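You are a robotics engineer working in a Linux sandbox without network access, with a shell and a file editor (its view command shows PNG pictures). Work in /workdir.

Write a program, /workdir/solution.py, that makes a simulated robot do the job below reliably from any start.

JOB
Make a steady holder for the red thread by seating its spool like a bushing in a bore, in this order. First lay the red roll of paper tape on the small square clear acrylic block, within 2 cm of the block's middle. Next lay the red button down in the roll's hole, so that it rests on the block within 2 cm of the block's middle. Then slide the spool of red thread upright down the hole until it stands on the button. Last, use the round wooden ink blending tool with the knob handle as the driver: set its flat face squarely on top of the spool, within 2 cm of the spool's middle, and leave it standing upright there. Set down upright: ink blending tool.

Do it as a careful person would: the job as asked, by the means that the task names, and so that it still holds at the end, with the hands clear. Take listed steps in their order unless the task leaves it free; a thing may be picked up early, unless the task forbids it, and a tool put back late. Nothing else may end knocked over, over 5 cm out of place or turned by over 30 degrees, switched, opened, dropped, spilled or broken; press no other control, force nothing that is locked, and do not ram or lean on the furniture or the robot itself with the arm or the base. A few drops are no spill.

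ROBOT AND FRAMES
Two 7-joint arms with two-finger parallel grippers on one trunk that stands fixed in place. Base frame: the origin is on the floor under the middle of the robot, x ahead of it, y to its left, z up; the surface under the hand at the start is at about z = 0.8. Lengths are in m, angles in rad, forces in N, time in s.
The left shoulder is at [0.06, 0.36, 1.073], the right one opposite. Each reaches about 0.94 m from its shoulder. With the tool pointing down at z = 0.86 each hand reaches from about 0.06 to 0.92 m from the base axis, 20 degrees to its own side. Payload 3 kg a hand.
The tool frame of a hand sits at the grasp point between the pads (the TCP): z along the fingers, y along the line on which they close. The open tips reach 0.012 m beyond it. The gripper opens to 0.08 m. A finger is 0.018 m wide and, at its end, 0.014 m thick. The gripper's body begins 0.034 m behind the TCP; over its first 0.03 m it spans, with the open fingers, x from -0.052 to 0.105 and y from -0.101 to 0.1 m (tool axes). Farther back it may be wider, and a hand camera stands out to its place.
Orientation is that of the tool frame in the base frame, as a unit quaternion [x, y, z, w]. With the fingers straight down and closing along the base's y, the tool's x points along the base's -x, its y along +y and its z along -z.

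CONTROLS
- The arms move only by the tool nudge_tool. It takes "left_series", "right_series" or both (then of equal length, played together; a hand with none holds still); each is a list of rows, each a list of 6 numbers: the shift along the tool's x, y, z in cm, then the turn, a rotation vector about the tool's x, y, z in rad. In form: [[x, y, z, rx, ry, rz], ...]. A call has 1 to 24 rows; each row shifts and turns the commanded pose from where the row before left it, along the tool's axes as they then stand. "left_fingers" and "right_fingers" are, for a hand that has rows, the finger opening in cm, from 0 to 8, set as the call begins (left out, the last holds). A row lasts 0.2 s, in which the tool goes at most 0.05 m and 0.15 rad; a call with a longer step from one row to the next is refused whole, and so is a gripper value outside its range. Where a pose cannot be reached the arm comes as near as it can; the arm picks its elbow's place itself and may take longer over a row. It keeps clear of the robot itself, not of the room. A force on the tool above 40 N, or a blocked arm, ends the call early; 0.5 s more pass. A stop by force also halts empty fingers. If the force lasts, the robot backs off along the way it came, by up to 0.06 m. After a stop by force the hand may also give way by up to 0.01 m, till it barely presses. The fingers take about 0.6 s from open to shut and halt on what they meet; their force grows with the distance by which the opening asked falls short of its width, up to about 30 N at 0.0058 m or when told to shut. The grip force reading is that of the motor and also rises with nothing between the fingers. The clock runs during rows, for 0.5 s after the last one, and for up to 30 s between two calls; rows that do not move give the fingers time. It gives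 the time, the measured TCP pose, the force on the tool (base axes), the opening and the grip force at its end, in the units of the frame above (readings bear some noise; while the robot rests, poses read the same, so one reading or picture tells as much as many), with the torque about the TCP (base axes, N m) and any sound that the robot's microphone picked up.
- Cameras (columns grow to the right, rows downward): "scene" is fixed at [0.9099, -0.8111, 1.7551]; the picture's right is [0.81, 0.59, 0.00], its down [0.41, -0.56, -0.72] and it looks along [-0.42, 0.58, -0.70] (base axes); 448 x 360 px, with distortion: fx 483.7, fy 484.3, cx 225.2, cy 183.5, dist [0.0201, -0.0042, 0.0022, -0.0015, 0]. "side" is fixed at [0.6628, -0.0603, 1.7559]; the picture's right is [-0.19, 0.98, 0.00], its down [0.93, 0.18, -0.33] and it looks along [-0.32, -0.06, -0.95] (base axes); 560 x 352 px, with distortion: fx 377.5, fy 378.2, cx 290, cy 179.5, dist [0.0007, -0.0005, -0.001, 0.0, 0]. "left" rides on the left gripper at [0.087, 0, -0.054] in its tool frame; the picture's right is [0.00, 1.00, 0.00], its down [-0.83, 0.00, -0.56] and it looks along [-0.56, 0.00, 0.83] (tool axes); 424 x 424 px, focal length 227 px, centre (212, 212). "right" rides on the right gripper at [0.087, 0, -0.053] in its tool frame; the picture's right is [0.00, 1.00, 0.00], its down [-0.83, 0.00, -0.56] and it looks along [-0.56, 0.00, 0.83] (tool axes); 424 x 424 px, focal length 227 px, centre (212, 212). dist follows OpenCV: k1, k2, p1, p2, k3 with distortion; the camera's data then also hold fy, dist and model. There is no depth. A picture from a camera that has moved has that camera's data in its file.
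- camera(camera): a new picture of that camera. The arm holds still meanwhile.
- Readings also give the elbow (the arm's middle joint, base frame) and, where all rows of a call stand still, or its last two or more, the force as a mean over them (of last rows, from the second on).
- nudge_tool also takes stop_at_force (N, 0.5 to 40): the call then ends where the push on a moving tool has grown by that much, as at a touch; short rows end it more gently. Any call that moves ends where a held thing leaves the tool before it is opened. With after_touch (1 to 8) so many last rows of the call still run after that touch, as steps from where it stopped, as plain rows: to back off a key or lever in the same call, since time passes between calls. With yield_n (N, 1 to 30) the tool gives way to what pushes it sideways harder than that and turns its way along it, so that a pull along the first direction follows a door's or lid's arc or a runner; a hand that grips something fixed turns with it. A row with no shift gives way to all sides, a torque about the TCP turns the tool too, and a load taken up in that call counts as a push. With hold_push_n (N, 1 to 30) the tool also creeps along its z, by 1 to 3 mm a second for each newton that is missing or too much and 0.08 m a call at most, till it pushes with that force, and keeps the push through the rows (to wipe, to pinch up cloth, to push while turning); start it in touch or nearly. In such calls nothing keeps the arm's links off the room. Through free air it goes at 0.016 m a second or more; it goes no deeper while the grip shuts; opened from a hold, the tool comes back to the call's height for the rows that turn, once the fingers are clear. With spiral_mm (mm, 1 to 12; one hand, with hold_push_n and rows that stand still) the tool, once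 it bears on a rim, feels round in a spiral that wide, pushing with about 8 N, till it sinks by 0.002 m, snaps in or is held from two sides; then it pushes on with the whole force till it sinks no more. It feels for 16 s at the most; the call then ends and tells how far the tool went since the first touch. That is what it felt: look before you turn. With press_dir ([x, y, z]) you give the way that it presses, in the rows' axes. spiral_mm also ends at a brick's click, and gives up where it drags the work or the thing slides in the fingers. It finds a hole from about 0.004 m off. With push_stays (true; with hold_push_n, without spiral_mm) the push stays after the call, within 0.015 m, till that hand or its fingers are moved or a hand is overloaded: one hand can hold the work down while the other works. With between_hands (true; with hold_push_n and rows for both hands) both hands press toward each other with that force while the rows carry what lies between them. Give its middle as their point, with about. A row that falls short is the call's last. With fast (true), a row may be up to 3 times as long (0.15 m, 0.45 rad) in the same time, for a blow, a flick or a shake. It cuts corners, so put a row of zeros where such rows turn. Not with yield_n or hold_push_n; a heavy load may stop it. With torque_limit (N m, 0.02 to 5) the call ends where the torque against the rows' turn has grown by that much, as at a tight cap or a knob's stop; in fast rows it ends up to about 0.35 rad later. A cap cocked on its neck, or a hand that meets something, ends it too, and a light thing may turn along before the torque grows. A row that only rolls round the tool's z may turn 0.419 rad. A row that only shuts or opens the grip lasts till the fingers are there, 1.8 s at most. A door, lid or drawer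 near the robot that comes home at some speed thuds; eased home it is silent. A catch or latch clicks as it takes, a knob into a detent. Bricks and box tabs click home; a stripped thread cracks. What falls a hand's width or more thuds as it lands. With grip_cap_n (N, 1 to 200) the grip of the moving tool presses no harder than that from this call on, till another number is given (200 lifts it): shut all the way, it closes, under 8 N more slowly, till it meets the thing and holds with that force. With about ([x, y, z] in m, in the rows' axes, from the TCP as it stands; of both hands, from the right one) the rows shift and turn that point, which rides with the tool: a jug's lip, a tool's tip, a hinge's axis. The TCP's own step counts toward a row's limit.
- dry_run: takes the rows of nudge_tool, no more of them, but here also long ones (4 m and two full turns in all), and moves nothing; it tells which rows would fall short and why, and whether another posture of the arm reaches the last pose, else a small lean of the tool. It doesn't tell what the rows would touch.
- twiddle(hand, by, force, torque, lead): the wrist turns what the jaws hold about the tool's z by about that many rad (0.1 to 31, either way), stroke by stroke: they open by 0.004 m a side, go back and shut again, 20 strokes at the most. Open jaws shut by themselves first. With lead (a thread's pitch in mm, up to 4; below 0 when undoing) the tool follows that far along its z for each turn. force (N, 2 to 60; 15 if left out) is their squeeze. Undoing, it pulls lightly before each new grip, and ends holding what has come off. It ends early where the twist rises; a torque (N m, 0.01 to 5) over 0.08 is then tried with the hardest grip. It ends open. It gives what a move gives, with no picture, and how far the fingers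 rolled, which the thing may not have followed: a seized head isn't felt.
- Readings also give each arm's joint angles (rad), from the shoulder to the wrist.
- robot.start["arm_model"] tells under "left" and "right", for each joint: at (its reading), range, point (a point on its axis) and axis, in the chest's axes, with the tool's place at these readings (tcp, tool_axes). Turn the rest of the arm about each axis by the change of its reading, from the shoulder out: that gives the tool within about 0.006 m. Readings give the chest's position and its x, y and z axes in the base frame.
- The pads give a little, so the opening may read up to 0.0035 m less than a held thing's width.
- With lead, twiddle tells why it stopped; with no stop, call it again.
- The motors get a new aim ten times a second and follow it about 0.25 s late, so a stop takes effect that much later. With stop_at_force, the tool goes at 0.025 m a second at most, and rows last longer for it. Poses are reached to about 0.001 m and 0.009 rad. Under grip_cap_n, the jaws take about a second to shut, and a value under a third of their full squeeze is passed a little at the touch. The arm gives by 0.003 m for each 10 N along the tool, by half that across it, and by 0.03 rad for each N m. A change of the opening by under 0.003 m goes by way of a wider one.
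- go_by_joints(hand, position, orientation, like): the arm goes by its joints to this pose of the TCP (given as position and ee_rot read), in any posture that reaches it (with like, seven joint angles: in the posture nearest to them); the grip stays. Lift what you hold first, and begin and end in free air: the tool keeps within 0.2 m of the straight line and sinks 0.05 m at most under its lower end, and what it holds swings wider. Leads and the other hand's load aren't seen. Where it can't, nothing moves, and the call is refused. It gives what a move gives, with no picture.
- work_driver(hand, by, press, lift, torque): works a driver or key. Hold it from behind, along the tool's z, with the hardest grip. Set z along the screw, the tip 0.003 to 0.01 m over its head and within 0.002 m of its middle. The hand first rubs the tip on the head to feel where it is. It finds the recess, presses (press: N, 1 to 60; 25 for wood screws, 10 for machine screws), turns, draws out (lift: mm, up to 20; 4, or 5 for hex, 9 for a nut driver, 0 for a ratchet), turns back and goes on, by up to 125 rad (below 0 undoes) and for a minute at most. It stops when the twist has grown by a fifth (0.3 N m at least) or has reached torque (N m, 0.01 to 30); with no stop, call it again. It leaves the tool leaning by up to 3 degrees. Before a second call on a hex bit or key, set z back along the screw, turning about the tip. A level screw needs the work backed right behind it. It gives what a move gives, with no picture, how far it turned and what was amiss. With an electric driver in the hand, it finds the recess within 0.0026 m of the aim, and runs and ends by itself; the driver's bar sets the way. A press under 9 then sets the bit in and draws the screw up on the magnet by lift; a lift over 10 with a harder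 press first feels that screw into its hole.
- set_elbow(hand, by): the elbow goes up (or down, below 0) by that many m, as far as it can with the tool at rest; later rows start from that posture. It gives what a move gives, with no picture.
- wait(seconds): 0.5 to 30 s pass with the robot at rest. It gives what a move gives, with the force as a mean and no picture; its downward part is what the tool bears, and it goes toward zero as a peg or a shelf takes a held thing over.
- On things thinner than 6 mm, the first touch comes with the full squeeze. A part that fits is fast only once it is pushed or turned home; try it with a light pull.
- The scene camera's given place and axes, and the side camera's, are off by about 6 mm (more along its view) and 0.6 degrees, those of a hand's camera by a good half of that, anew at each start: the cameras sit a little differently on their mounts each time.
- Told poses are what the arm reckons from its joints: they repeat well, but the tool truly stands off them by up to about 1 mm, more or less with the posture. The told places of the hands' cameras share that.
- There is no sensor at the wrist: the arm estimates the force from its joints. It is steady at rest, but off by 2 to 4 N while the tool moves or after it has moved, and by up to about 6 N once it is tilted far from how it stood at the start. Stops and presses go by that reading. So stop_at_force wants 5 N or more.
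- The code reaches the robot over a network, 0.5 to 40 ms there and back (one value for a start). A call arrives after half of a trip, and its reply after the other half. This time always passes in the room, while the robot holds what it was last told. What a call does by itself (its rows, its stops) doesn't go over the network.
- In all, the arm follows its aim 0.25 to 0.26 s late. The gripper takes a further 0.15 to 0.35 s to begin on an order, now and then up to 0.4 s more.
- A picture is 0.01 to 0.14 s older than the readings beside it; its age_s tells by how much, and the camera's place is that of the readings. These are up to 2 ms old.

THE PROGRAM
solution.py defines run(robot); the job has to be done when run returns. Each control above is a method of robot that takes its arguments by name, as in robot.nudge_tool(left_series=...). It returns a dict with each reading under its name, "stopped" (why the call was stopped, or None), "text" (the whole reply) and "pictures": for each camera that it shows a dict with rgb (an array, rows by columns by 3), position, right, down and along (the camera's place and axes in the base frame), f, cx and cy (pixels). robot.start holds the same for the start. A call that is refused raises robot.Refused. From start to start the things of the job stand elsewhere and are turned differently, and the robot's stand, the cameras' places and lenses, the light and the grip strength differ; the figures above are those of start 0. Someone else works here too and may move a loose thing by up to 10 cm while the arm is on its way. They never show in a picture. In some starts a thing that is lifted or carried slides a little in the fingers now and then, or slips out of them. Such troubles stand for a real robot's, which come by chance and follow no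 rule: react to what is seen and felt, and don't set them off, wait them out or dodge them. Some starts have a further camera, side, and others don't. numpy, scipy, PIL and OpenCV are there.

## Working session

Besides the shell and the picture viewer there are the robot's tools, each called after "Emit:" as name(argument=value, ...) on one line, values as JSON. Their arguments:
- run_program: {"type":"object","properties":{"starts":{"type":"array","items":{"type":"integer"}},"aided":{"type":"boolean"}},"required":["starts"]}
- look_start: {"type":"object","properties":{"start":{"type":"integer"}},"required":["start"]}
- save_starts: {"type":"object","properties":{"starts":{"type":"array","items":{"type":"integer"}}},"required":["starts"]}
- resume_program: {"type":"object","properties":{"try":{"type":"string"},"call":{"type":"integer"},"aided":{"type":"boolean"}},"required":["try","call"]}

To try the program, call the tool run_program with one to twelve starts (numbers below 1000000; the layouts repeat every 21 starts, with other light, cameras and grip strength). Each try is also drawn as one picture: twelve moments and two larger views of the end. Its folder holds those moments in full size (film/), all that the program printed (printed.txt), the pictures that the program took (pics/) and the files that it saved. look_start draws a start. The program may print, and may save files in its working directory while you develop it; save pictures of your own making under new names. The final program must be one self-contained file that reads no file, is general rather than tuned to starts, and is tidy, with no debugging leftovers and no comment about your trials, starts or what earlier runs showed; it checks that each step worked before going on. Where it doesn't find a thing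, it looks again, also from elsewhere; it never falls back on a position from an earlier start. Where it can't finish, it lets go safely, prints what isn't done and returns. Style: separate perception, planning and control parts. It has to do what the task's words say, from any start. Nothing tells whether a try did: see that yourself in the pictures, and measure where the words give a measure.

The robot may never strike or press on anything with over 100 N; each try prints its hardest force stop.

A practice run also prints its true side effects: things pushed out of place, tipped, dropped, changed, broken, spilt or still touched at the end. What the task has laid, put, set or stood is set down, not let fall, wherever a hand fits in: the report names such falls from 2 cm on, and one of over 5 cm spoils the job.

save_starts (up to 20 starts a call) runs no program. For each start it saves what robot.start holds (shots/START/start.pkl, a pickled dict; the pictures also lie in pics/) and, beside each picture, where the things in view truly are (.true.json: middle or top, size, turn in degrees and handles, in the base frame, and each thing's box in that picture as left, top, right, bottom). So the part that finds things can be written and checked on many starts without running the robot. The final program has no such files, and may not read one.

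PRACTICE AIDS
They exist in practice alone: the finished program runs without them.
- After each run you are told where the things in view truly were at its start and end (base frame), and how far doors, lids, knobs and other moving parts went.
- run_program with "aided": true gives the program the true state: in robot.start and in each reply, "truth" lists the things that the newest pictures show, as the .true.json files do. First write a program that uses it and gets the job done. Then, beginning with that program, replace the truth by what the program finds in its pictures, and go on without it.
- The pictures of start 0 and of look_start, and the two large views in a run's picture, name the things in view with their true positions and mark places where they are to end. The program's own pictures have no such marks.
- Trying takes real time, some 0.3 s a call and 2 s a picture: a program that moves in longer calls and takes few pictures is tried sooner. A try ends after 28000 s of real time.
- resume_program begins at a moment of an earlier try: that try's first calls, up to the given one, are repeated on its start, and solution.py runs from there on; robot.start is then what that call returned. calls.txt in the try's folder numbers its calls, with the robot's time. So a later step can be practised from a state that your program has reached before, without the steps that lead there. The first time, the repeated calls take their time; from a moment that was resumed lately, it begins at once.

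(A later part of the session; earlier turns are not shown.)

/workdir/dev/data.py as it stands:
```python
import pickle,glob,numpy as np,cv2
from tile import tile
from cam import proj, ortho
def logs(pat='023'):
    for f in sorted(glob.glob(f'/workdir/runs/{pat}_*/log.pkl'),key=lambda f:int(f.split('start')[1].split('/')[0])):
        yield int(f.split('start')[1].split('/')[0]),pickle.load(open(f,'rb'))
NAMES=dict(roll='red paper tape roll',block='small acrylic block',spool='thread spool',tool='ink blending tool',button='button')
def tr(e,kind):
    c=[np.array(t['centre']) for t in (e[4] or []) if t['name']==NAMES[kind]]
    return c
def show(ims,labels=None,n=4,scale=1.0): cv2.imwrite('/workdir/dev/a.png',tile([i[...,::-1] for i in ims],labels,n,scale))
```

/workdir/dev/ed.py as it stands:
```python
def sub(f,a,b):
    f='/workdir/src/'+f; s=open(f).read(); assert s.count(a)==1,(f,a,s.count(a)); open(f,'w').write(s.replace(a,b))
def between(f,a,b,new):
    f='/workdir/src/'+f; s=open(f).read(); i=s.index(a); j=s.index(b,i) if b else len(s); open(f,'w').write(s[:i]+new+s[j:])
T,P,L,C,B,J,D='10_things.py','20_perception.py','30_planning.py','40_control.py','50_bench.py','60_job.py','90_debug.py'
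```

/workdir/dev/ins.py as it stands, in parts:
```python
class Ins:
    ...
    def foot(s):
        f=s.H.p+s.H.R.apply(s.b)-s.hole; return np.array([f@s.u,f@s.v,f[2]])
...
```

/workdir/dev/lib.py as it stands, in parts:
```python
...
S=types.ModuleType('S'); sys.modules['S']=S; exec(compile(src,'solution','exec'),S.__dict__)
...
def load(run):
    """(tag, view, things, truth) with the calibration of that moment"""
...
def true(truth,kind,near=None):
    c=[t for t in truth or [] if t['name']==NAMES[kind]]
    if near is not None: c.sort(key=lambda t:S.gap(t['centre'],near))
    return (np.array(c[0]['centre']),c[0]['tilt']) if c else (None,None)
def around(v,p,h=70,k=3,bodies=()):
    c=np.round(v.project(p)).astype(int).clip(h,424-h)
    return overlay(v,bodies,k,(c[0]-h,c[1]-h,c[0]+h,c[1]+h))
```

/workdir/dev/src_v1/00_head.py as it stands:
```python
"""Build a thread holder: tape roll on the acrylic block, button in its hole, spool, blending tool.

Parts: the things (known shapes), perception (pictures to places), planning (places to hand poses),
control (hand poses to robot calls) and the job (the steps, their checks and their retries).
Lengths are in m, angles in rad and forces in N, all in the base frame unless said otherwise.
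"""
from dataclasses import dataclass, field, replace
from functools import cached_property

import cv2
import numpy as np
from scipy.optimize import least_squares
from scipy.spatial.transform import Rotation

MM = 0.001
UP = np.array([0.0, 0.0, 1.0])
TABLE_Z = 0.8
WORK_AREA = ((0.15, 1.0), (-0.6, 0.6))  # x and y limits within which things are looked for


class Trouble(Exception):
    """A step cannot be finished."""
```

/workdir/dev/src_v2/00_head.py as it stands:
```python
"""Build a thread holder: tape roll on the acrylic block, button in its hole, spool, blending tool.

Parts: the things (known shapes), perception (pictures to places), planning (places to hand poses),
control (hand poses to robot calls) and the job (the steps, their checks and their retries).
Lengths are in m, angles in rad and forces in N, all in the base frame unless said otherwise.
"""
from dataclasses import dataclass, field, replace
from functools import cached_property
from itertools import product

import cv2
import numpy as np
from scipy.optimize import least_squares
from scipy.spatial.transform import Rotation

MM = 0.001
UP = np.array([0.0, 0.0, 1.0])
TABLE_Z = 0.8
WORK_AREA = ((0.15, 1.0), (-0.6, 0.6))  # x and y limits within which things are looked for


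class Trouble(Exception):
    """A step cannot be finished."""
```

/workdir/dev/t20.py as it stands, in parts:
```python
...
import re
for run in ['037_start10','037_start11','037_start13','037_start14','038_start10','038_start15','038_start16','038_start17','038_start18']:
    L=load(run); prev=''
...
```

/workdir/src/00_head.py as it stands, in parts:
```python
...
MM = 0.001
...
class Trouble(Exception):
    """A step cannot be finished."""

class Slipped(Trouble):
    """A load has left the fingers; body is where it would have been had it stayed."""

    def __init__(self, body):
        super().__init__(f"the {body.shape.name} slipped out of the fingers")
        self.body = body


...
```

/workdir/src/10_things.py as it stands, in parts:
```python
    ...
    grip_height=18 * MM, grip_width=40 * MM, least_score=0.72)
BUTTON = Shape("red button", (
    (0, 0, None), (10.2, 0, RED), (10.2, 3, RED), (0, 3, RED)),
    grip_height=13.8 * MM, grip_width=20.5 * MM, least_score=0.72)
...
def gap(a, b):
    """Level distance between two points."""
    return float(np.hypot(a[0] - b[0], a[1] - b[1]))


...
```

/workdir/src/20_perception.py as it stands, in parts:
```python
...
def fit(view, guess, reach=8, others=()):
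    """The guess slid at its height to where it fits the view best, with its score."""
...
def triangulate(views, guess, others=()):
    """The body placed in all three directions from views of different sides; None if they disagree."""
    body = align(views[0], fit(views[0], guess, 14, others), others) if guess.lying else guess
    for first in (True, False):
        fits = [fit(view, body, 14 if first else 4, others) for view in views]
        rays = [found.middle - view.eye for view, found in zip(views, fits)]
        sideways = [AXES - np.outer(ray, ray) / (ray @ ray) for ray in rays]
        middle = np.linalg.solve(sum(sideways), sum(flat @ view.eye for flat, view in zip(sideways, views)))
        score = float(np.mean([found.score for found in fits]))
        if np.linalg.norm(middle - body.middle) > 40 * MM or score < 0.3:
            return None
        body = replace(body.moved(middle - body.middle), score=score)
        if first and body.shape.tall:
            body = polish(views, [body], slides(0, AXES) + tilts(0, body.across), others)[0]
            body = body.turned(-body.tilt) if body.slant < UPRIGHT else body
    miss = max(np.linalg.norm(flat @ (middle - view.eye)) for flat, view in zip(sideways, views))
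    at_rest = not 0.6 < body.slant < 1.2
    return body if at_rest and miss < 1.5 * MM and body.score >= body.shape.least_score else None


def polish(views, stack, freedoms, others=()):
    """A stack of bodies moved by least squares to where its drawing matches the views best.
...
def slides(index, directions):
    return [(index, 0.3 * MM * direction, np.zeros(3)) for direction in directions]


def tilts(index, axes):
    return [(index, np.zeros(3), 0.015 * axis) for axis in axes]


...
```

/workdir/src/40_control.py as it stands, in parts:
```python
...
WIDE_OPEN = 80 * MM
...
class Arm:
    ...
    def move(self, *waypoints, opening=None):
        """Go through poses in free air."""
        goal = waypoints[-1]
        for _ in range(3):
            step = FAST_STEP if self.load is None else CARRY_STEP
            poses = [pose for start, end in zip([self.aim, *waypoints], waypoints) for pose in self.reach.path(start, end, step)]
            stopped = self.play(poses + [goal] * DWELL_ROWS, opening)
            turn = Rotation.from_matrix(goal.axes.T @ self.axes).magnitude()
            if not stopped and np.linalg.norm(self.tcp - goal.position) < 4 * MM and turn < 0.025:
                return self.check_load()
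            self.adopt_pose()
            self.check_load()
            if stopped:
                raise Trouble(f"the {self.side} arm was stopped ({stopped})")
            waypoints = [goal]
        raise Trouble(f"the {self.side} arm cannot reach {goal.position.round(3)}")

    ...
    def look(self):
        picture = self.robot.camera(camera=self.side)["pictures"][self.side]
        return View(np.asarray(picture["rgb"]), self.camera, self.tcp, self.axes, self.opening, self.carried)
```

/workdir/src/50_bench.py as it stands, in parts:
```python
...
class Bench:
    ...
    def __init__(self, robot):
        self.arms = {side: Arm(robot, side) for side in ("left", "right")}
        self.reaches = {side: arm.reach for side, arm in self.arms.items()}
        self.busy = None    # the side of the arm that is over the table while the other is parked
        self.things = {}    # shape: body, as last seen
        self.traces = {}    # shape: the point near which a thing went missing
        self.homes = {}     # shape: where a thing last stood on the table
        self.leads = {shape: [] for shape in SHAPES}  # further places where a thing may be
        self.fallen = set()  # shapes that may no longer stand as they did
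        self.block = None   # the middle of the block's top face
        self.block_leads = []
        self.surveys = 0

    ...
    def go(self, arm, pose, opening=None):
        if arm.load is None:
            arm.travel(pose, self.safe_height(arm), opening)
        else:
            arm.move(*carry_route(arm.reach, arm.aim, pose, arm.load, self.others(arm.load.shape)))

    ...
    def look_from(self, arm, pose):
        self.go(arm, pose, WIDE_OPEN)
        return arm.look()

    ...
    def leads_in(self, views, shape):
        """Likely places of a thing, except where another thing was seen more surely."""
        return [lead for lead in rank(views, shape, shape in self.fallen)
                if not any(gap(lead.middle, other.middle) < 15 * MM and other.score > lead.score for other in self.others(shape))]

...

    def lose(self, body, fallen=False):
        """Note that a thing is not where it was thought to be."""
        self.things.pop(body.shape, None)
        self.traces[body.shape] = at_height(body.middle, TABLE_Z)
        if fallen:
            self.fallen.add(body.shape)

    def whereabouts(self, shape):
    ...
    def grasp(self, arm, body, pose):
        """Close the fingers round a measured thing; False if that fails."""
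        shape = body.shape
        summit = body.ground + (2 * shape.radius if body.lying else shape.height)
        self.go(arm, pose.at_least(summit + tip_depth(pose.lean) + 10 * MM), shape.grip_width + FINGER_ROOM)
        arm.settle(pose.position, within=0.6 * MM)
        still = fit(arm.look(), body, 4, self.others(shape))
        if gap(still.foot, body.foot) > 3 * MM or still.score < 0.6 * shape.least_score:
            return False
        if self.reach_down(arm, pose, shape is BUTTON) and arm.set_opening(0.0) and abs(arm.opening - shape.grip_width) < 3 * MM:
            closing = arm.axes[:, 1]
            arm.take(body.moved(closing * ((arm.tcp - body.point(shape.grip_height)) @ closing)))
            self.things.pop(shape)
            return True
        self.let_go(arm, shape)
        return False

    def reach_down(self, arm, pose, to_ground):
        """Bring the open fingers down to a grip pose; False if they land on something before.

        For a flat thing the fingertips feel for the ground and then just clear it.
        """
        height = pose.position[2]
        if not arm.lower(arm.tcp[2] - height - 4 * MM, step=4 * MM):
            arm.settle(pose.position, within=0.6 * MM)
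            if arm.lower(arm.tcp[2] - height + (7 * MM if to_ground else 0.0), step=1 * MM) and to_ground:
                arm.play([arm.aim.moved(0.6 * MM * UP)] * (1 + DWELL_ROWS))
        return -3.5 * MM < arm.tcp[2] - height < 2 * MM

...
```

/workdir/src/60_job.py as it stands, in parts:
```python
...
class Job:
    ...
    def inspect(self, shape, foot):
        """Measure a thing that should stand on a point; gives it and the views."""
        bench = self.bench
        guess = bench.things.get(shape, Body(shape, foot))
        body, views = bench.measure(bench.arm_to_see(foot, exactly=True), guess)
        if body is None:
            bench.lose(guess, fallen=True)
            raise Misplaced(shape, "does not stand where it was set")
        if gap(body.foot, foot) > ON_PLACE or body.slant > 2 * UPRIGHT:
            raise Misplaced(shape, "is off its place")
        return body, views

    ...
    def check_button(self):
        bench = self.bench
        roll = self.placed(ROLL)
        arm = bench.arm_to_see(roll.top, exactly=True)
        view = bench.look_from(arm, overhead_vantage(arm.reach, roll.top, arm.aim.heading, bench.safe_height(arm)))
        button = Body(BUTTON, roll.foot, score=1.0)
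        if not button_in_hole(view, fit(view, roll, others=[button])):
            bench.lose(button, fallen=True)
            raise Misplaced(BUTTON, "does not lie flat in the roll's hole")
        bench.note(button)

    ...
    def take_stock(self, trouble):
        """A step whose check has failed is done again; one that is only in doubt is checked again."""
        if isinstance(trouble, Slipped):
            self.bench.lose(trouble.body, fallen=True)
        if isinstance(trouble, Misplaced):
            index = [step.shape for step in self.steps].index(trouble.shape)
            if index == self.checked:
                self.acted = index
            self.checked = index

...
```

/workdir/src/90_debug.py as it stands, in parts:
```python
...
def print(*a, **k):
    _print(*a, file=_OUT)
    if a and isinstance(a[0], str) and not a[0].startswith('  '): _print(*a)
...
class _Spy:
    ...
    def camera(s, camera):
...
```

```bash
cd /workdir; cat dev/base.py | cut -c1-200; for i in 8 9 10 11 12 13 14 15 16 17 18 19 20 21 22 23 24; do echo "--- e$i"; cat dev/e$i.py | cut -c1-190 | grep -v "^$" | head -14; done | head -230
```

```text
import numpy as np, pickle, json
from scipy.spatial.transform import Rotation as Rot
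def down(yaw=0.0, lean=0.0):
    return Rot.from_euler('z', yaw) * Rot.from_quat([0,1,0,0]) * Rot.from_euler('y', lean)
class W: last=None; log=[]; truth=None
class A:
    def __init__(s, robot, side):
        s.r=robot; s.side=side
        if W.last is None: W.last=robot.start; W.truth=robot.start.get('truth')
        s.sync()
    def sync(s): s.cp=s.p; s.cR=s.R
    @property
    def p(s): return np.array(W.last[s.side+'_position'])
    @property
    def R(s): return Rot.from_quat(W.last[s.side+'_ee_rot'])
    def go(s,p,R=None,f=None,step=0.04,astep=0.14,say=True,hold=0,**kw):
        R=s.cR if R is None else R; p=np.array(p,float); p0,R0=s.cp,s.cR
        rv=(R0.inv()*R).as_rotvec()
        n=int(max(1,np.ceil(np.linalg.norm(p-p0)/step),np.ceil(np.linalg.norm(rv)/astep)))
        rows=[list(map(float,np.r_[(R0*Rot.from_rotvec(rv*i/n)).inv().apply((p-p0)/n)*100,rv/n])) for i in range(n)]+[[0.]*6]*hold
        s.cp,s.cR=p,R
        for i in range(0,len(rows),24):
            a={s.side+'_series':rows[i:i+24]}
            if f is not None: a[s.side+'_fingers']=f
            W.last=s.r.nudge_tool(**a,**kw)
            if W.last['stopped']: s.sync(); break
        if say: s.say('go',p,R)
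        return W.last
    def settle(s,p,R=None,n=3,tol=0.0002):
        p=np.array(p,float)
        for i in range(n):
            e=p-s.p
            if np.linalg.norm(e)<tol: break
            s.go(s.cp+e,None,say=False); s.say('  settle',p,R)
    def say(s,tag,p=None,R=None):
        l=W.last
        print(tag,'t',l['time'],'p',s.p,'err',None if p is None else ((s.p-np.array(p))*1000).round(1),None if R is None else (R.inv()*s.R).as_rotvec().round(4),'F',l[s.side+'_contact_force'],'w',l[s.
    def grip(s,f,n=1,**kw):
        W.last=s.r.nudge_tool(**{s.side+'_series':[[0]*6]*n,s.side+'_fingers':f},**kw); s.say('grip')
    def pic(s,tag,cam=None,show=()):
        cam=cam or s.side
        r=s.r.camera(camera=cam); W.truth=r.get('truth')
        W.log.append((tag,cam,r['pictures'][cam],{k:v for k,v in W.last.items() if k not in('pictures',)},r.get('truth')))
        print('pic',tag,[(x['name'].split()[-1],x['centre'],x['tilt']) for x in (W.truth or []) if x['name'].split()[-1] in show])
        return r['pictures'][cam]
def dump(name='log.pkl'): pickle.dump(W.log,open(name,'wb'))
def truth(name):
    return [np.array(x['centre']) for x in W.truth if x['name']==name]
--- e8
def run(robot):
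    R=A(robot,'right'); S=['spool','roll','block']
    R.grip(5); R.sync(); c=R.p.copy(); R0=down(0.3)
    R.pic('rel',show=S)
    R.go([c[0],c[1],0.90],R0,step=0.02); R.grip(0); R.pic('above',show=S)
    R.go([c[0],c[1],0.885],R0,step=0.005)
    for f in (5,10,20,30,30):
        W.last=robot.nudge_tool(right_series=[[0]*6]*20,hold_push_n=f); R.say(f'push{f}')
    R.pic('push',show=S)
    R.sync(); R.go(R.p+[0,0,0.003])
    R.go(R.p-[0,0,0.02],step=0.001);R.pic('push40',show=S)
    R.go(R.p+[0,0,0.02],step=0.002); R.pic('out',show=S)
    dump()
--- e9
def run(robot):
    R=A(robot,'right')
    R0=R.R; p0=R.p; b=np.array([0,0,0.0296]); S=['spool','roll','block']
    foot=p0+R0.apply(b); hole=np.array([foot[0],foot[1],0.829])
    u=R0.apply([1,0,0]); u[2]=0; u/=np.linalg.norm(u); v=np.cross([0,0,1],u)
    def pose(s,h,a,t=0):
        Rn=Rot.from_rotvec(v*a)*R0
        return hole+u*s+v*t+[0,0,h]-Rn.apply(b),Rn
    def rep(tag):
        f=R.p+R.R.apply(b)-hole
        print('##',tag,'s,t,h',(np.array([f@u,f@v,f[2]])*1000).round(1),'tilt',round(np.degrees((R.R*R0.inv()).as_rotvec()@v),1),'F',np.round([np.dot(W.last['right_contact_force'],a) for a i
    a=0.52
    R.go(*pose(0,0.012,0),step=0.005,say=False)
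    R.go(*pose(0,0.012,a),step=0.005,astep=0.06,say=False); rep('tilt'); R.pic('tilt')
--- e10
def run(robot):
    R=A(robot,'right'); b=np.array([0,0,0.0296]); foot=R.p+R.R.apply(b)
    I=Ins(R,b,[foot[0],foot[1],0.829]); a=0.52
    R.go(*I.pose(0,0.012,0),step=0.005,say=False)
    R.go(*I.pose(0,0.012,a),step=0.005,astep=0.06,say=False)
    R.go(*I.pose(-0.0005,0.002,a),step=0.001,say=False); I.bias[2]=0.002; I.rep('in')
    for F in (8,16,24,28,30,30,30,30): I.step(F,a,-0.0005)
    R.pic('deep')
    for aa in (0.45,0.38,0.31,0.24,0.18,0.12,0.06,0,0): I.step(30,aa,-0.0005); R.pic('right')
    dump()
--- e11
def run(robot):
    R=A(robot,'right'); b=np.array([0,0,0.0296]); foot=R.p+R.R.apply(b); R0=R.R
    I=Ins(R,b,[foot[0],foot[1],0.829]); a=0.26
    R.go(*I.pose(0,0.010,0),step=0.005,say=False)
    R.go(*I.pose(0,0.010,a),step=0.005,astep=0.06,say=False)
    R.go(*I.pose(0.0,0.002,a),step=0.001,say=False); I.bias[2]=0.002; I.rep('in')
    for F,aa in ((6,a),(12,a),(16,0.2),(20,0.14),(24,0.08),(26,0.03),(26,0),(26,0)): I.step(F,aa)
    R.pic('held',show=['spool','roll'])
    top=R.p+R.R.apply([0,0,0.0296-0.043])
    for F in (12,3): I.step(F,0,dmax=0.008)
    R.grip(5); R.sync()
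    R.go(R.p+[0,0,0.04],R0); R.grip(0); R.pic('above',show=['spool','roll'])
    J=Ins(R,[0,0,0.0126],top); J.R0=R0
    R.go(*J.pose(0,0.004,0),step=0.005,say=False); J.bias[2]=0.004; J.rep('over')
--- e12
def run(robot):
    R=A(robot,'right'); b=np.array([0,0,0.0296]); foot=R.p+R.R.apply(b)
    R.go(R.p+[0,0,0.008],down(0.3+0.26),say=False)
    I=Ins(R,b,[foot[0],foot[1],0.829],sign=-1,axis='x'); a=0.47
    R.go(*I.pose(0,0.012,0),step=0.005,say=False)
    R.go(*I.pose(0,0.012,a),step=0.005,astep=0.06,say=False)
    R.go(*I.pose(0,0.002,a),step=0.001,say=False); I.bias[2]=0.002; I.rep('in')
    R.pic('in')
    for F in (8,14,20,24,28,30,33,33): I.step(F,a,0); print(W.last['right_width'])
    R.pic('deep')
    for aa in (0.40,0.33,0.26,0.2,0.14,0.08,0.03,0,0): I.step(32,aa,0); R.pic('right'); print(W.last['right_width'])
    dump()
--- e13
def run(robot):
    R=A(robot,'right'); b=np.array([0,0,0.0296]); foot=R.p+R.R.apply(b)
    R.go(R.p+[0,0,0.008],down(0.3+0.26),say=False)
    I=Ins(R,b,[foot[0],foot[1],0.829],sign=-1,axis='x'); a=0.47
    R.go(*I.pose(0,0.012,0),step=0.005,say=False)
    R.go(*I.pose(0,0.012,a),step=0.005,astep=0.06,say=False)
    R.go(*I.pose(0,0.002,a),step=0.001,say=False); I.bias[2]=0.002; I.rep('in')
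    for F in (8,14,20,26,28): I.step(F,a,0)
    R.pic('deep')
    for k in range(3):
        for c in (0.06,0.12,0.0,-0.06,-0.12,0):
            I.step(28,a,0,c,tag=f'c{c}')
            if abs(c)>0.1: R.pic(f'c{c}')
            if I.foot()[2]<-0.009: break
--- e14
def run(robot):
    R=A(robot,'right'); R0=down(0.3); S=['spool','roll']
    J=Ins(R,[0,0,0.0126],[0.6603,-0.0595,0.8715]); J.R0=R0
    R.go(*J.pose(0,0.004,0),step=0.005,say=False); J.bias[2]=0.004; J.rep('over')
    for F in (8,16,24,32,35): J.step(F,0)
    for d in (0.026,0.034,0.042):
        z=J.bias[2]; k=d/0.017
        R.go(*J.pose(J.bias[0]*(1+k*0.7),z-d,0,J.bias[1]*(1+k*0.7)),step=0.05,say=False); J.rep(f'stroke {d}'); print(W.last['stopped'])
        R.pic('s',show=S)
        import re
        if float(re.search(r'at (\d+) N',W.last['stopped'] or 'at 0 N').group(1))>80: break
        J.bias[2]=J.foot()[2]; J.bias[:2]=0
        R.go(*J.pose(0,J.bias[2],0),step=0.005,say=False)
        for F in (16,28,34): J.step(F,0,dmax=0.007)
--- e15
import re
def peak():
    m=re.search(r'at (\d+) N',W.last['stopped'] or ''); return float(m.group(1)) if m else 0
def run(robot):
    R=A(robot,'right'); R0=down(0.3); S=['spool','roll']
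    top=np.array([0.660,-0.060,0.8715+0.0126-0.0005])
    for v in (0.03,0.05,0.07,0.09,0.11,0.13,0.15,0.18,0.21):
        R.go(top+[0,0,0.02],R0,say=False)
        R.go(top-[0,0,0.025],R0,step=v*0.2,say=False)
        f=peak(); print('v',v,'peak',f,'p',R.p,[(x['name'].split()[-1],x['centre'],x['tilt']) for x in W.last['truth'] if x['name'].split()[-1] in S][:3])
        R.sync(); R.go(R.p+[0,0,0.02],say=False); R.pic(f'v{v}',show=S)
        c=truth('thread spool')[0]; top[:2]=c[:2]; top[2]=c[2]+0.0215+0.0126
        if f>75: break
    dump()
--- e16
def run(robot):
    R=A(robot,'right'); R0=down(0.3); S=['spool','roll']
    def touch(xy,z,tag):
        R.go([xy[0],xy[1],z+0.0126+0.004],R0,say=False,step=0.02); out=[]
        for d in (0.001,0.003,0.005):
            R.go([xy[0],xy[1],z+0.0126-d],R0,step=0.0015,say=False,hold=1); out.append((round(R.p[2],4),W.last['right_contact_force'][2]))
        print('##',tag,out); R.go([xy[0],xy[1],z+0.0126+0.006],R0,say=False,step=0.002)
    c=np.array([0.660,-0.060]); m=np.array([0.60,-0.10])
    touch(c,0.8715,'spool on rim')
    R.grip(4.5); R.go([*c,0.872],step=0.01,say=False); R.grip(0); R.go([*c,0.91],step=0.01,say=False)
    R.go([*m,0.91],say=False); R.go([*m,0.85],say=False); R.go([*m,0.840],step=0.002,stop_at_force=5); R.sync(); R.grip(4.5); R.go([*m,0.9],say=False); R.grip(0); R.pic('x',show=S)
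    sp=truth('thread spool')[0]
    touch(sp[:2],sp[2]+0.0215,'spool on mat')
    R.go([*m,0.9],say=False); m2=m+[0.0,0.035]; R.go([*m2,0.9],say=False); touch(m2,sp[2]-0.0215,'mat'); R.go([*m2,0.9],say=False)
--- e17
def yaws(): return [(x['name'].split()[-1],x['yaw']) for x in W.last['truth'] if x['name'].split()[-1] in ('roll','spool')]
def run(robot):
    R=A(robot,'right'); b=np.array([0,0,0.0296]); foot=R.p+R.R.apply(b); hole=np.array([foot[0]-0.001,foot[1],0.829])
    for k in (10,7,13,4,16,1):
        R.go(hole+[0,0,0.0296+0.006],down(0.3+np.radians(k)),say=False,step=0.005)
        I=Ins(R,b,hole); I.R0=down(0.3+np.radians(k)); a=0.2
        R.go(*I.pose(0,0.006,a),step=0.005,astep=0.06,say=False)
        R.go(*I.pose(0.0,0.001,a),step=0.001,say=False); I.bias[2]=0.001
        for F,aa in ((6,a),(8,0.1),(8,0.03),(8,0),(16,0),(26,0),(30,0)):
            I.step(F,aa,tag=f'k{k}')
            if I.foot()[2]<-0.003: break
        print(yaws()); R.pic(f'k{k}')
        if I.foot()[2]<-0.003:
            for F in (10,15,20,20): I.step(F,0)
--- e18
def yaws(): return [(x['name'].split()[-1],x['centre'],x['yaw'],x['tilt']) for x in W.last['truth'] if x['name'].split()[-1] in ('roll','spool')]
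def run(robot):
    R=A(robot,'right'); R0=down(0.3); S=['spool','roll']
    c=np.array([0.6600,-0.0597]); zt=0.8841; k=np.array([-0.2,0.0])
    for it in range(7):
        R.go([*c,zt+0.003],R0,f=0,say=False,hold=3); R.go(R.cp+np.r_[c,zt+0.002]-R.p,say=False); base=R.cp.copy(); base[2]=zt; out=[]
        ds=(0.001,0.003,0.006,0.010,0.014,0.018)
        for d in ds:
            R.go(base+np.r_[k*d,-d],R0,step=0.002,say=False); out.append((*((R.p[:2]-c)*1000).round(1).tolist(),round(float(R.p[2]-0.88)*1000,1),W.last['right_contact_force']))
            if W.last['stopped']: break
        print('##',it,yaws()); print('\n'.join(map(str,out)))
        if R.p[2]<0.881: R.pic('in'); break
        R.go(base+[0,0,0.003],R0,step=0.003,say=False); R.pic('seat'); print('   after',yaws())
        c=np.array(truth('thread spool')[0][:2])*0.5+c*0.5 if np.abs(truth('thread spool')[0][:2]-c).max()>0.0007 else c
--- e19
def yaws(): return [(x['name'].split()[-1],x['centre'],x['yaw'],x['tilt']) for x in W.last['truth'] if x['name'].split()[-1] in ('roll','spool')]
def run(robot):
    R=A(robot,'right'); L=A(robot,'left'); D=lambda d:down(np.radians(d))
    L.go([0.45,0.5,1.1],down(),say=False)
    at=lambda c,z:np.array([c[0],c[1],z])
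    sp=truth('thread spool')[0]; R.go(at(sp,0.93),D(136-180+90),f=4.5,say=False); R.go(R.cp,D(136),say=False); R.pic('s'); sp=truth('thread spool')[0]
    R.go(at(sp,0.93),say=False); R.go(at(sp,0.848),step=0.02,say=False); R.grip(0); R.go(at(sp,0.9),say=False)
    y=np.array([np.cos(np.radians(104)),np.sin(np.radians(104)),0]); roll=np.array([0.353,-0.225,0.807])
    R.go(at(roll+0.06*y,0.9),D(104),say=False); R.pic('r'); roll=truth('red paper tape roll')[0]
    q=roll+y*0.0365
    R.go(at(q,0.9),say=False); R.go(at(q,0.8485),step=0.01,say=False); R.settle(at(q,0.848),n=1); R.grip(4.5,n=2); R.go(at(q,0.9),say=False); R.pic('set'); print(yaws())
    def squeeze(c,hd,op,tag):
        R.go(at(c,0.9),D(hd),f=op,say=False); R.go(at(c,0.818),step=0.02,say=False); R.go(R.cp+at(c,0.815)-R.p,say=False); R.go(R.cp+at(c,0.8133)-R.p,say=False); out=[]
        for cap in (4,6,8,10,12,15,18,21,24,27,200):
--- e20
def yaws(): return [(x['name'].split()[-1],x['centre'],x['yaw'],x['tilt']) for x in W.last['truth'] if x['name'].split()[-1] in ('roll',)]
def run(robot):
    R=A(robot,'right'); D=lambda d,l=0:down(np.radians(d),l)
    at=lambda c,z:np.array([c[0],c[1],z])
    roll=np.array([0.353,-0.225,0.807])
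    R.go(at(roll,0.9),D(14),f=2,say=False); R.pic('r')
    for hd,sg,dep in ((14,1,0.002),(14,-1,0.002),(14+36,1,0.002),(14,1,0.0035),(32,1,0.001)):
        roll=truth('red paper tape roll')[0]
        Rh=D(hd,0.62); y=Rh.apply([0,1,0]); low=Rh.apply([-0.0088,0,0.0126]); mid=low.copy()
        xh=Rh.apply([1,0,0]); xh[2]=0; xh/=np.linalg.norm(xh)
        q=at(roll,0.815-dep)+y*sg*0.0167-low+xh*dep*0.35
        R.go(q+[0,0,0.02],Rh,f=1.6,say=False); R.go(q+[0,0,0.005],step=0.01,say=False); R.go(R.cp+q+[0,0,0.003]-R.p,say=False); R.go(R.cp+q-R.p,say=False); out=[]
        for cap in (4,6,8,10,12,15,18,21,24,200):
            W.last=robot.nudge_tool(right_series=[[0]*6]*4,right_fingers=0,grip_cap_n=cap); out.append((round(W.last['right_width']*1000,1),W.last['right_finger_force']))
--- e21
import numpy as np, json
from scipy.spatial.transform import Rotation as Rot
def down(yaw=0.0, lean=0.0):
    return Rot.from_euler('z', yaw) * Rot.from_quat([0,1,0,0]) * Rot.from_euler('y', lean)
def run(robot):
    st=robot.start
    print(st['text'][:1500])
    p=np.array(st['left_position']); R=Rot.from_quat(st['left_ee_rot'])
    r=robot.dry_run(left_series=[[*map(float,R.inv().apply(np.array([0.5,-0.209,0.9])-p)*100),0,0,0]]); print(r['text'])
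    r=robot.nudge_tool(left_series=[[*map(float,R.inv().apply(np.array([0.5,-0.209,0.9])-p)*100),0,0,0]]); print(r['text'])
--- e22
def run(robot):
    R=A(robot,'right'); R0=R.R; p0=R.p.copy()
    def hop(aim,up=0.004,n=2,dwell=3):
        rows=[]; cur=R.cp
        pts=[cur+(aim+[0,0,up]-cur)*(i+1)/n for i in range(n)]+[aim+[0,0,up*(1-(i+1)/n)] for i in range(n)]+[aim]*dwell
        for q in pts: rows.append([*map(float,R0.inv().apply(q-cur)*100),0,0,0]); cur=q
        W.last=robot.nudge_tool(right_series=rows); R.cp=aim.copy()
    rng=np.random.default_rng(0)
    for up,n in ((0.004,2),(0.002,1),(0.008,2),(0.004,1)):
        out=[]
        for k in range(10):
            d=np.r_[rng.uniform(-0.001,0.001,2),0]
            hop(p0+d,up,n); out.append((R.p-p0-d)*1000)
        out=np.array(out); print(up,n,'mean',out.mean(0).round(2),'sd',out.std(0).round(2)); print(out.round(1).tolist())
--- e23
import re
def peak():
    m=re.search(r'at (\d+) N',W.last['stopped'] or ''); return float(m.group(1)) if m else 0
def run(robot):
    R=A(robot,'right'); S=['spool','roll','block']; R0=R.R; p0=R.p.copy(); print(p0, W.last['right_width'])
    R.pic('start',show=S)
    for v,h,over in ((0.12,0.02,0.012),(0.24,0.03,0.016),(0.24,0.03,0.03)):
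        R.sync(); R.go(p0+[0,0,h],R0,step=0.01,say=False,hold=3)
        for k in range(3):
            e=(p0-R.p)*[1,1,0]
            if np.linalg.norm(e)<0.0003: break
            R.go(R.cp+0.7*e,say=False,hold=3)
        print('above',((R.p-p0)*1000).round(1))
        R.go(R.cp-[0,0,h+over],step=v*0.2,say=False)
--- e24
```

```bash
cd /workdir; for r in $(grep -l "peak" runs/0[012]*/printed.txt runs/03[56]*/printed.txt 2>/dev/null); do echo $r; grep "peak" $r | cut -c1-250; done; for r in $(grep -l "spool on rim" runs/0*/printed.txt); do echo $r; grep "##" $r | cut -c1-200; done;  cat runs/036_start0/printed.txt | cut -c1-220 | head
```

```text
runs/017_start0/printed.txt
v 0.03 peak 44.0 p [ 0.6634 -0.0587  0.8838] [('roll', [0.661, -0.059, 0.822], 0), ('spool', [0.661, -0.059, 0.85], 1)]
v 0.05 peak 47.0 p [ 0.6606 -0.0535  0.8839] [('roll', [0.661, -0.053, 0.822], 0), ('spool', [0.661, -0.053, 0.85], 1)]
v 0.07 peak 47.0 p [ 0.6658 -0.052   0.8837] [('roll', [0.663, -0.052, 0.822], 0), ('spool', [0.663, -0.052, 0.85], 0)]
v 0.09 peak 48.0 p [ 0.6642 -0.0495  0.8841] [('roll', [0.664, -0.051, 0.822], 0), ('spool', [0.664, -0.051, 0.85], 0)]
v 0.11 peak 46.0 p [ 0.6683 -0.0496  0.8838] [('roll', [0.666, -0.05, 0.822], 0), ('spool', [0.666, -0.05, 0.85], 0)]
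v 0.13 peak 40.0 p [ 0.6654 -0.0507  0.8836] [('roll', [0.666, -0.05, 0.822], 0), ('spool', [0.666, -0.05, 0.85], 0)]
v 0.15 peak 40.0 p [ 0.6661 -0.0498  0.8839] [('roll', [0.667, -0.05, 0.822], 0), ('spool', [0.667, -0.05, 0.85], 0)]
v 0.18 peak 46.0 p [ 0.6706 -0.049   0.8839] [('roll', [0.669, -0.049, 0.822], 0), ('spool', [0.668, -0.049, 0.85], 0)]
v 0.21 peak 48.0 p [ 0.6711 -0.0476  0.8838] [('roll', [0.67, -0.048, 0.822], 0), ('spool', [0.67, -0.048, 0.85], 0)]
runs/035_start0/printed.txt
v 0.12 peak 0 [ 0.9  0.7 -1.1] [-5.3, -1.8, 20.8] 0.0267 None
v 0.24 peak 41.0 [ 3.7  2.8 -2.6] [-0.7, 1.5, 4.3] 0.0267 stopped in row 1 (right hand): the force on the tool passed its limit at 41 N (the readings are from after the stop); the commanded pose is now the measured one
v 0.24 peak 41.0 [ 4.3  1.1 -6.1] [0.3, 1.9, 1.2] 0.016 stopped in row 2 (right hand): the force on the tool passed its limit at 41 N (the readings are from after the stop); the commanded pose is now the measured one
runs/018_start0/printed.txt
## spool on rim [(np.float64(0.884), 2.8), (np.float64(0.8837), 6.6), (np.float64(0.8837), 8.3)]
## spool on mat [(np.float64(0.8588), 3.8), (np.float64(0.8588), 8.3), (np.float64(0.8588), 12.3)]
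## mat [(np.float64(0.8159), 5.9), (np.float64(0.8159), 9.0), (np.float64(0.8159), 13.3)]
## roll [(np.float64(0.8415), 4.2), (np.float64(0.8414), 7.0), (np.float64(0.8413), 10.7)]
## wall 14 0.0015 [ 0.6564 -0.0454  0.8386] 0.0095 0.009
## wall 14 0.004 [ 0.6564 -0.0451  0.836 ] 0.0092 0.009
## wall 14 0.009 [ 0.6565 -0.0454  0.8312] 0.0095 0.0092
## wall 32 0.0015 [ 0.6522 -0.0487  0.8383] 0.0097 0.0088
## wall 32 0.004 [ 0.652  -0.0493  0.8357] 0.0097 0.009
## wall 32 0.009 [ 0.6522 -0.0516  0.831 ] 0.01 0.0095
above [ 0.2 -0.5 17.6]
grip t 250.4 p [ 0.6644 -0.0578  0.8868] err None None F [0.3, 1.5, 1.9] w 0.0357 0.1 stop 
pic dropped [('roll', [0.664, -0.058, 0.822], 0), ('block', [0.662, -0.058, 0.809], 0), ('spool', [0.714, -0.13, 0.818], 90)]
grip t 252.7 p [ 0.6635 -0.0572  0.8965] err None None F [-0.4, 0.0, 0.4] w 0.0 23.6 stop 
0.002 [-0.4  0.1 -2.1] [-1.0, 2.1, 2.0] None
0.006 [-1.1 -0.4 -5.4] [-0.4, 1.2, 1.8] None
0.01 [-1.1 -0.5 -9.2] [-0.4, 1.1, 2.6] None
0.014 [ -0.9  -0.5 -10.6] [-1.5, 0.9, 7.6] None
0.017 [ -0.8  -0.2 -10.7] [-0.4, -0.1, 11.9] None
0.019 [ -0.9  -0.1 -10.9] [0.0, 0.5, 15.1] None
```

```bash
cd /workdir/dev; cat > t21.py <<'E'
from lib import *
from dataclasses import replace
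import itertools
# tilt estimates of the roll from pairs of measuring views
for run in ['038_start16','039_start10','039_start18','037_start11','037_start13','038_start15']:
    L=load(run); n=0
    for (t1,v1,th,tr),(t2,v2,_,tr2) in zip(L,L[1:]):
        if 'measure' in t1 and 'measure' in t2 and v1.camera.calibrated and 'tape roll' in th and not v1.carried:
            g=th['tape roll']; c,t=true(tr2,'roll')
            if c is None or S.gap(v1.tcp,g.foot)>0.012 or S.gap(c,g.foot)>0.03: continue
            if 'thread spool' in th and S.gap(th['thread spool'].foot,g.foot)<0.03: continue
            oth=[b for b in th.values() if b.shape is not S.ROLL]
            a=S.triangulate([v1,v2],g,oth)
            sh=replace(S.ROLL,droop=0.0); b=S.triangulate([v1,v2],replace(g,shape=sh),oth)
            raw=S.polish([v1,v2],[a or b or g],S.slides(0,S.AXES)+S.tilts(0,g.across),oth)[0]
            f=lambda x: None if x is None else (((x.middle-c)*1000).round(1).tolist(),round(np.degrees(x.slant),1),round(x.score,2))
            print(run,t1,'true tilt',t,'|',f(a),'|',f(b),'| raw',round(np.degrees(raw.slant),1)); n+=1
            if n>9: break
E
python3 t21.py
```

```text
038_start16 35 fetch/measure true tilt 0 | ([0.2, -0.4, 0.1], np.float64(0.0), 0.91) | ([0.2, -0.4, 0.1], np.float64(0.0), 0.91) | raw 0.6
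038_start16 56 inspect/measure true tilt 0 | ([0.6, -0.6, -1.1], np.float64(0.0), 0.91) | ([0.6, -0.6, -1.1], np.float64(0.0), 0.91) | raw 0.1
038_start16 58 inspect/measure true tilt 0 | None | None | raw 0.5
038_start16 524 fetch/measure true tilt 27 | None | None | raw 26.3
038_start16 526 fetch/measure true tilt 27 | None | None | raw 20.9
038_start16 538 fetch/measure true tilt 27 | None | None | raw 11.9
038_start16 540 fetch/measure true tilt 27 | None | ([-0.5, -0.7, -0.7], np.float64(26.8), 0.81) | raw 26.8
038_start16 543 fetch/measure true tilt 27 | None | ([-0.5, -0.8, -0.6], np.float64(26.9), 0.86) | raw 26.9
038_start16 545 fetch/measure true tilt 27 | None | None | raw 15.1
038_start16 547 fetch/measure true tilt 27 | None | None | raw 41.6
039_start10 35 fetch/measure true tilt 0 | ([-0.1, -0.3, 0.4], np.float64(0.0), 0.92) | ([-0.1, -0.3, 0.4], np.float64(0.0), 0.92) | raw 0.7
039_start10 60 inspect/measure true tilt 0 | ([-0.1, 0.0, -0.8], np.float64(0.0), 0.9) | ([-0.1, 0.0, -0.8], np.float64(0.0), 0.9) | raw 0.3
039_start10 62 inspect/measure true tilt 0 | None | None | raw 0.8
039_start18 37 fetch/measure true tilt 0 | ([-0.3, 0.3, 0.8], np.float64(0.0), 0.91) | ([-0.3, 0.3, 0.8], np.float64(0.0), 0.91) | raw 0.5
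039_start18 63 fetch/measure true tilt 0 | ([0.2, 0.1, 0.5], np.float64(0.0), 0.9) | ([0.2, 0.1, 0.5], np.float64(0.0), 0.9) | raw 0.3
039_start18 90 fetch/measure true tilt 0 | ([-0.1, 0.9, 0.4], np.float64(0.0), 0.92) | ([-0.1, 0.9, 0.4], np.float64(0.0), 0.92) | raw 1.1
039_start18 111 inspect/measure true tilt 0 | ([0.2, 1.5, -1.1], np.float64(0.0), 0.89) | ([0.2, 1.5, -1.2], np.float64(0.0), 0.9) | raw 0.6
039_start18 113 inspect/measure true tilt 0 | None | None | raw 1.6
037_start11 35 fetch/measure true tilt 0 | ([-0.1, -0.2, 0.7], np.float64(0.0), 0.93) | ([-0.1, -0.2, 0.7], np.float64(0.0), 0.93) | raw 0.9
037_start11 53 inspect/measure true tilt 0 | ([-0.2, -0.0, -0.8], np.float64(0.0), 0.91) | ([-0.2, -0.0, -0.8], np.float64(0.0), 0.91) | raw 0.2
037_start11 55 inspect/measure true tilt 0 | None | None | raw 0.8
037_start13 37 fetch/measure true tilt 0 | ([-0.1, 0.1, 0.7], np.float64(0.0), 0.92) | ([-0.1, 0.1, 0.7], np.float64(0.0), 0.92) | raw 0.5
037_start13 62 fetch/measure true tilt 0 | ([-0.1, 0.1, 0.5], np.float64(0.0), 0.92) | ([-0.1, 0.1, 0.5], np.float64(0.0), 0.92) | raw 0.7
037_start13 85 inspect/measure true tilt 0 | ([-0.5, 0.7, -0.4], np.float64(0.0), 0.9) | ([-0.5, 0.7, -0.5], np.float64(0.0), 0.9) | raw 0.4
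037_start13 87 inspect/measure true tilt 0 | None | None | raw 1.4
038_start15 36 fetch/measure true tilt 0 | ([0.2, -0.6, 0.2], np.float64(0.0), 0.93) | ([0.2, -0.6, 0.2], np.float64(0.0), 0.93) | raw 1.5
038_start15 56 inspect/measure true tilt 0 | ([-0.2, -0.7, -1.9], np.float64(0.0), 0.88) | ([-0.2, -0.7, -1.9], np.float64(0.0), 0.88) | raw 0.5
038_start15 58 inspect/measure true tilt 0 | None | None | raw 0.6
```

```bash
cd /workdir/dev; python3 - <<'E'
from ed import *
sub(P,"if first and body.shape.tall:","if first and body.shape is not BUTTON:")
sub('00_head.py','''class Slipped(Trouble):''','''class OutOfReach(Trouble):
    """An arm has come only near to where it was to go."""


class Slipped(Trouble):''')
sub(C,'raise Trouble(f"the {self.side} arm cannot reach','raise OutOfReach(f"the {self.side} arm cannot reach')
sub('00_head.py','from dataclasses import','from contextlib import suppress\nfrom dataclasses import')
sub(B,'''        self.go(arm, pose, WIDE_OPEN)
        return arm.look()''','''        """A view from a pose, or from as near to it as the arm comes."""
        with suppress(OutOfReach):
            self.go(arm, pose, WIDE_OPEN)
        return arm.look()''')
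sub(B,"        self.fallen = set()  # shapes that may no longer stand as they did\n","        self.touched = set()  # shapes that have been handled and so may have fallen\n")
sub(B,"shape in self.fallen)","shape in self.touched)")
sub(B,"def lose(self, body, fallen=False):","def lose(self, body):")
sub(B,"        if fallen:\n            self.fallen.add(body.shape)\n","")
sub(B,"            return False\n        if self.reach_down(","            return False\n        self.touched.add(shape)\n        if self.reach_down(")
sub(J,"bench.lose(guess, fallen=True)","bench.lose(guess)")
sub(J,"bench.lose(button, fallen=True)","bench.lose(button)")
sub(J,"self.bench.lose(trouble.body, fallen=True)","self.bench.lose(trouble.body)")
sub(B,"step=1 * MM) and to_ground:","step=0.6 * MM) and to_ground:")
E
cat > t22.py <<'E'
from lib import *
from dataclasses import replace
B4=replace(S.BUTTON,outline=((0,0,None),(10.2,0,S.RED),(10.2,4,S.RED),(0,4,S.RED)))
for run in ['038_start16','039_start10','039_start18','037_start11','037_start13','038_start15','037_start14','038_start17']:
    L=load(run)
    for (t1,v1,th,tr),(t2,v2,_,tr2) in zip(L,L[1:]):
        if 'measure' in t1 and 'measure' in t2 and v1.camera.calibrated and 'red button' in th and not v1.carried:
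            g=th['red button']; c,t=true(tr2,'button',g.foot)
            if c is None or S.gap(v1.tcp,g.foot)>0.012 or S.gap(v2.tcp,g.foot)>0.012 or g.foot[2]>0.81: continue
            f=lambda x: None if x is None else (((x.middle-c)*1000).round(1).tolist(),round(x.foot[2]*1000,1),round(x.score,3))
            a=S.triangulate([v1,v2],g); old=S.BUTTON; S.BUTTON=B4; b=S.triangulate([v1,v2],replace(g,shape=B4)); S.BUTTON=old
            print(run,t1,f(a),f(b),[x['size'] for x in tr2 if x['name']=='button'])
E
python3 t22.py
```

```text
038_start16 61 fetch/measure ([0.4, -0.5, -0.9], np.float64(799.6), 0.973) ([0.4, -0.5, -0.9], np.float64(799.1), 0.965) [[0.022, 0.021, 0.004], [0.022, 0.021, 0.004]]
039_start10 65 fetch/measure ([0.1, 0.2, -0.8], np.float64(799.7), 0.759) ([0.1, 0.2, -0.8], np.float64(799.2), 0.77) [[0.022, 0.021, 0.004], [0.022, 0.021, 0.004]]
039_start18 116 fetch/measure ([0.1, 0.4, 0.4], np.float64(800.9), 0.976) ([0.1, 0.4, 0.3], np.float64(800.3), 0.966) [[0.022, 0.021, 0.004], [0.022, 0.021, 0.004]]
037_start11 58 fetch/measure ([0.4, -0.0, -0.6], np.float64(799.9), 0.965) ([0.4, -0.0, -0.7], np.float64(799.3), 0.961) [[0.022, 0.021, 0.004], [0.022, 0.021, 0.004]]
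037_start13 90 fetch/measure ([-0.6, -0.2, -0.1], np.float64(800.4), 0.968) ([-0.6, -0.2, -0.1], np.float64(799.9), 0.961) [[0.022, 0.021, 0.004], [0.022, 0.021, 0.004]]
038_start15 60 fetch/measure None None [[0.022, 0.021, 0.004], [0.022, 0.021, 0.004]]
038_start15 62 fetch/measure ([-0.2, -0.6, -1.3], np.float64(799.2), 0.973) ([-0.2, -0.6, -1.3], np.float64(798.7), 0.964) [[0.022, 0.021, 0.004], [0.022, 0.021, 0.004]]
037_start14 79 fetch/measure ([-0.5, 0.2, 0.5], np.float64(801.0), 0.982) ([-0.5, 0.2, 0.4], np.float64(800.4), 0.975) [[0.022, 0.021, 0.004], [0.022, 0.021, 0.004]]
038_start17 59 fetch/measure ([-1.1, -0.4, -0.6], np.float64(799.9), 0.972) ([-1.0, -0.4, -0.6], np.float64(799.4), 0.963) [[0.022, 0.021, 0.004], [0.022, 0.021, 0.004]]
```

```bash
cd /workdir/dev; cat > t23.py <<'E'
from lib import *
ims=[]
for run,tags in (('039_start10',('65 ','67 ')),('038_start15',('60 ','62 ','64 '))):
  for t,v,th,tr in load(run):
    if t.startswith(tags) :
        g=th['red button']; f=S.fit(v,g,14,[b for b in th.values() if b.shape is not S.BUTTON]); f0=S.fit(v,g,14); print(t,f.score,f0.score,g.foot*1000,f.foot*1000); ims.append(around(v,g.middle,45,3,[f]))
cv2.imwrite('a.png',np.hstack(ims)[...,::-1])
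E
python3 t23.py
```

```text
65 fetch/measure 0.5470988154411316 0.5470988154411316 [373.69 -10.94 800.  ] [374.91  -7.65 800.  ]
67 fetch/measure 0.9761839509010315 0.9761839509010315 [373.69 -10.94 800.  ] [375.15  -7.88 800.  ]
60 fetch/measure 0.09011358767747879 0.09011358767747879 [ 354.83 -352.74  800.  ] [ 349.85 -349.23  800.  ]
62 fetch/measure 0.9758673310279846 0.9758673310279846 [ 354.83 -352.74  800.  ] [ 359.37 -348.9   800.  ]
```

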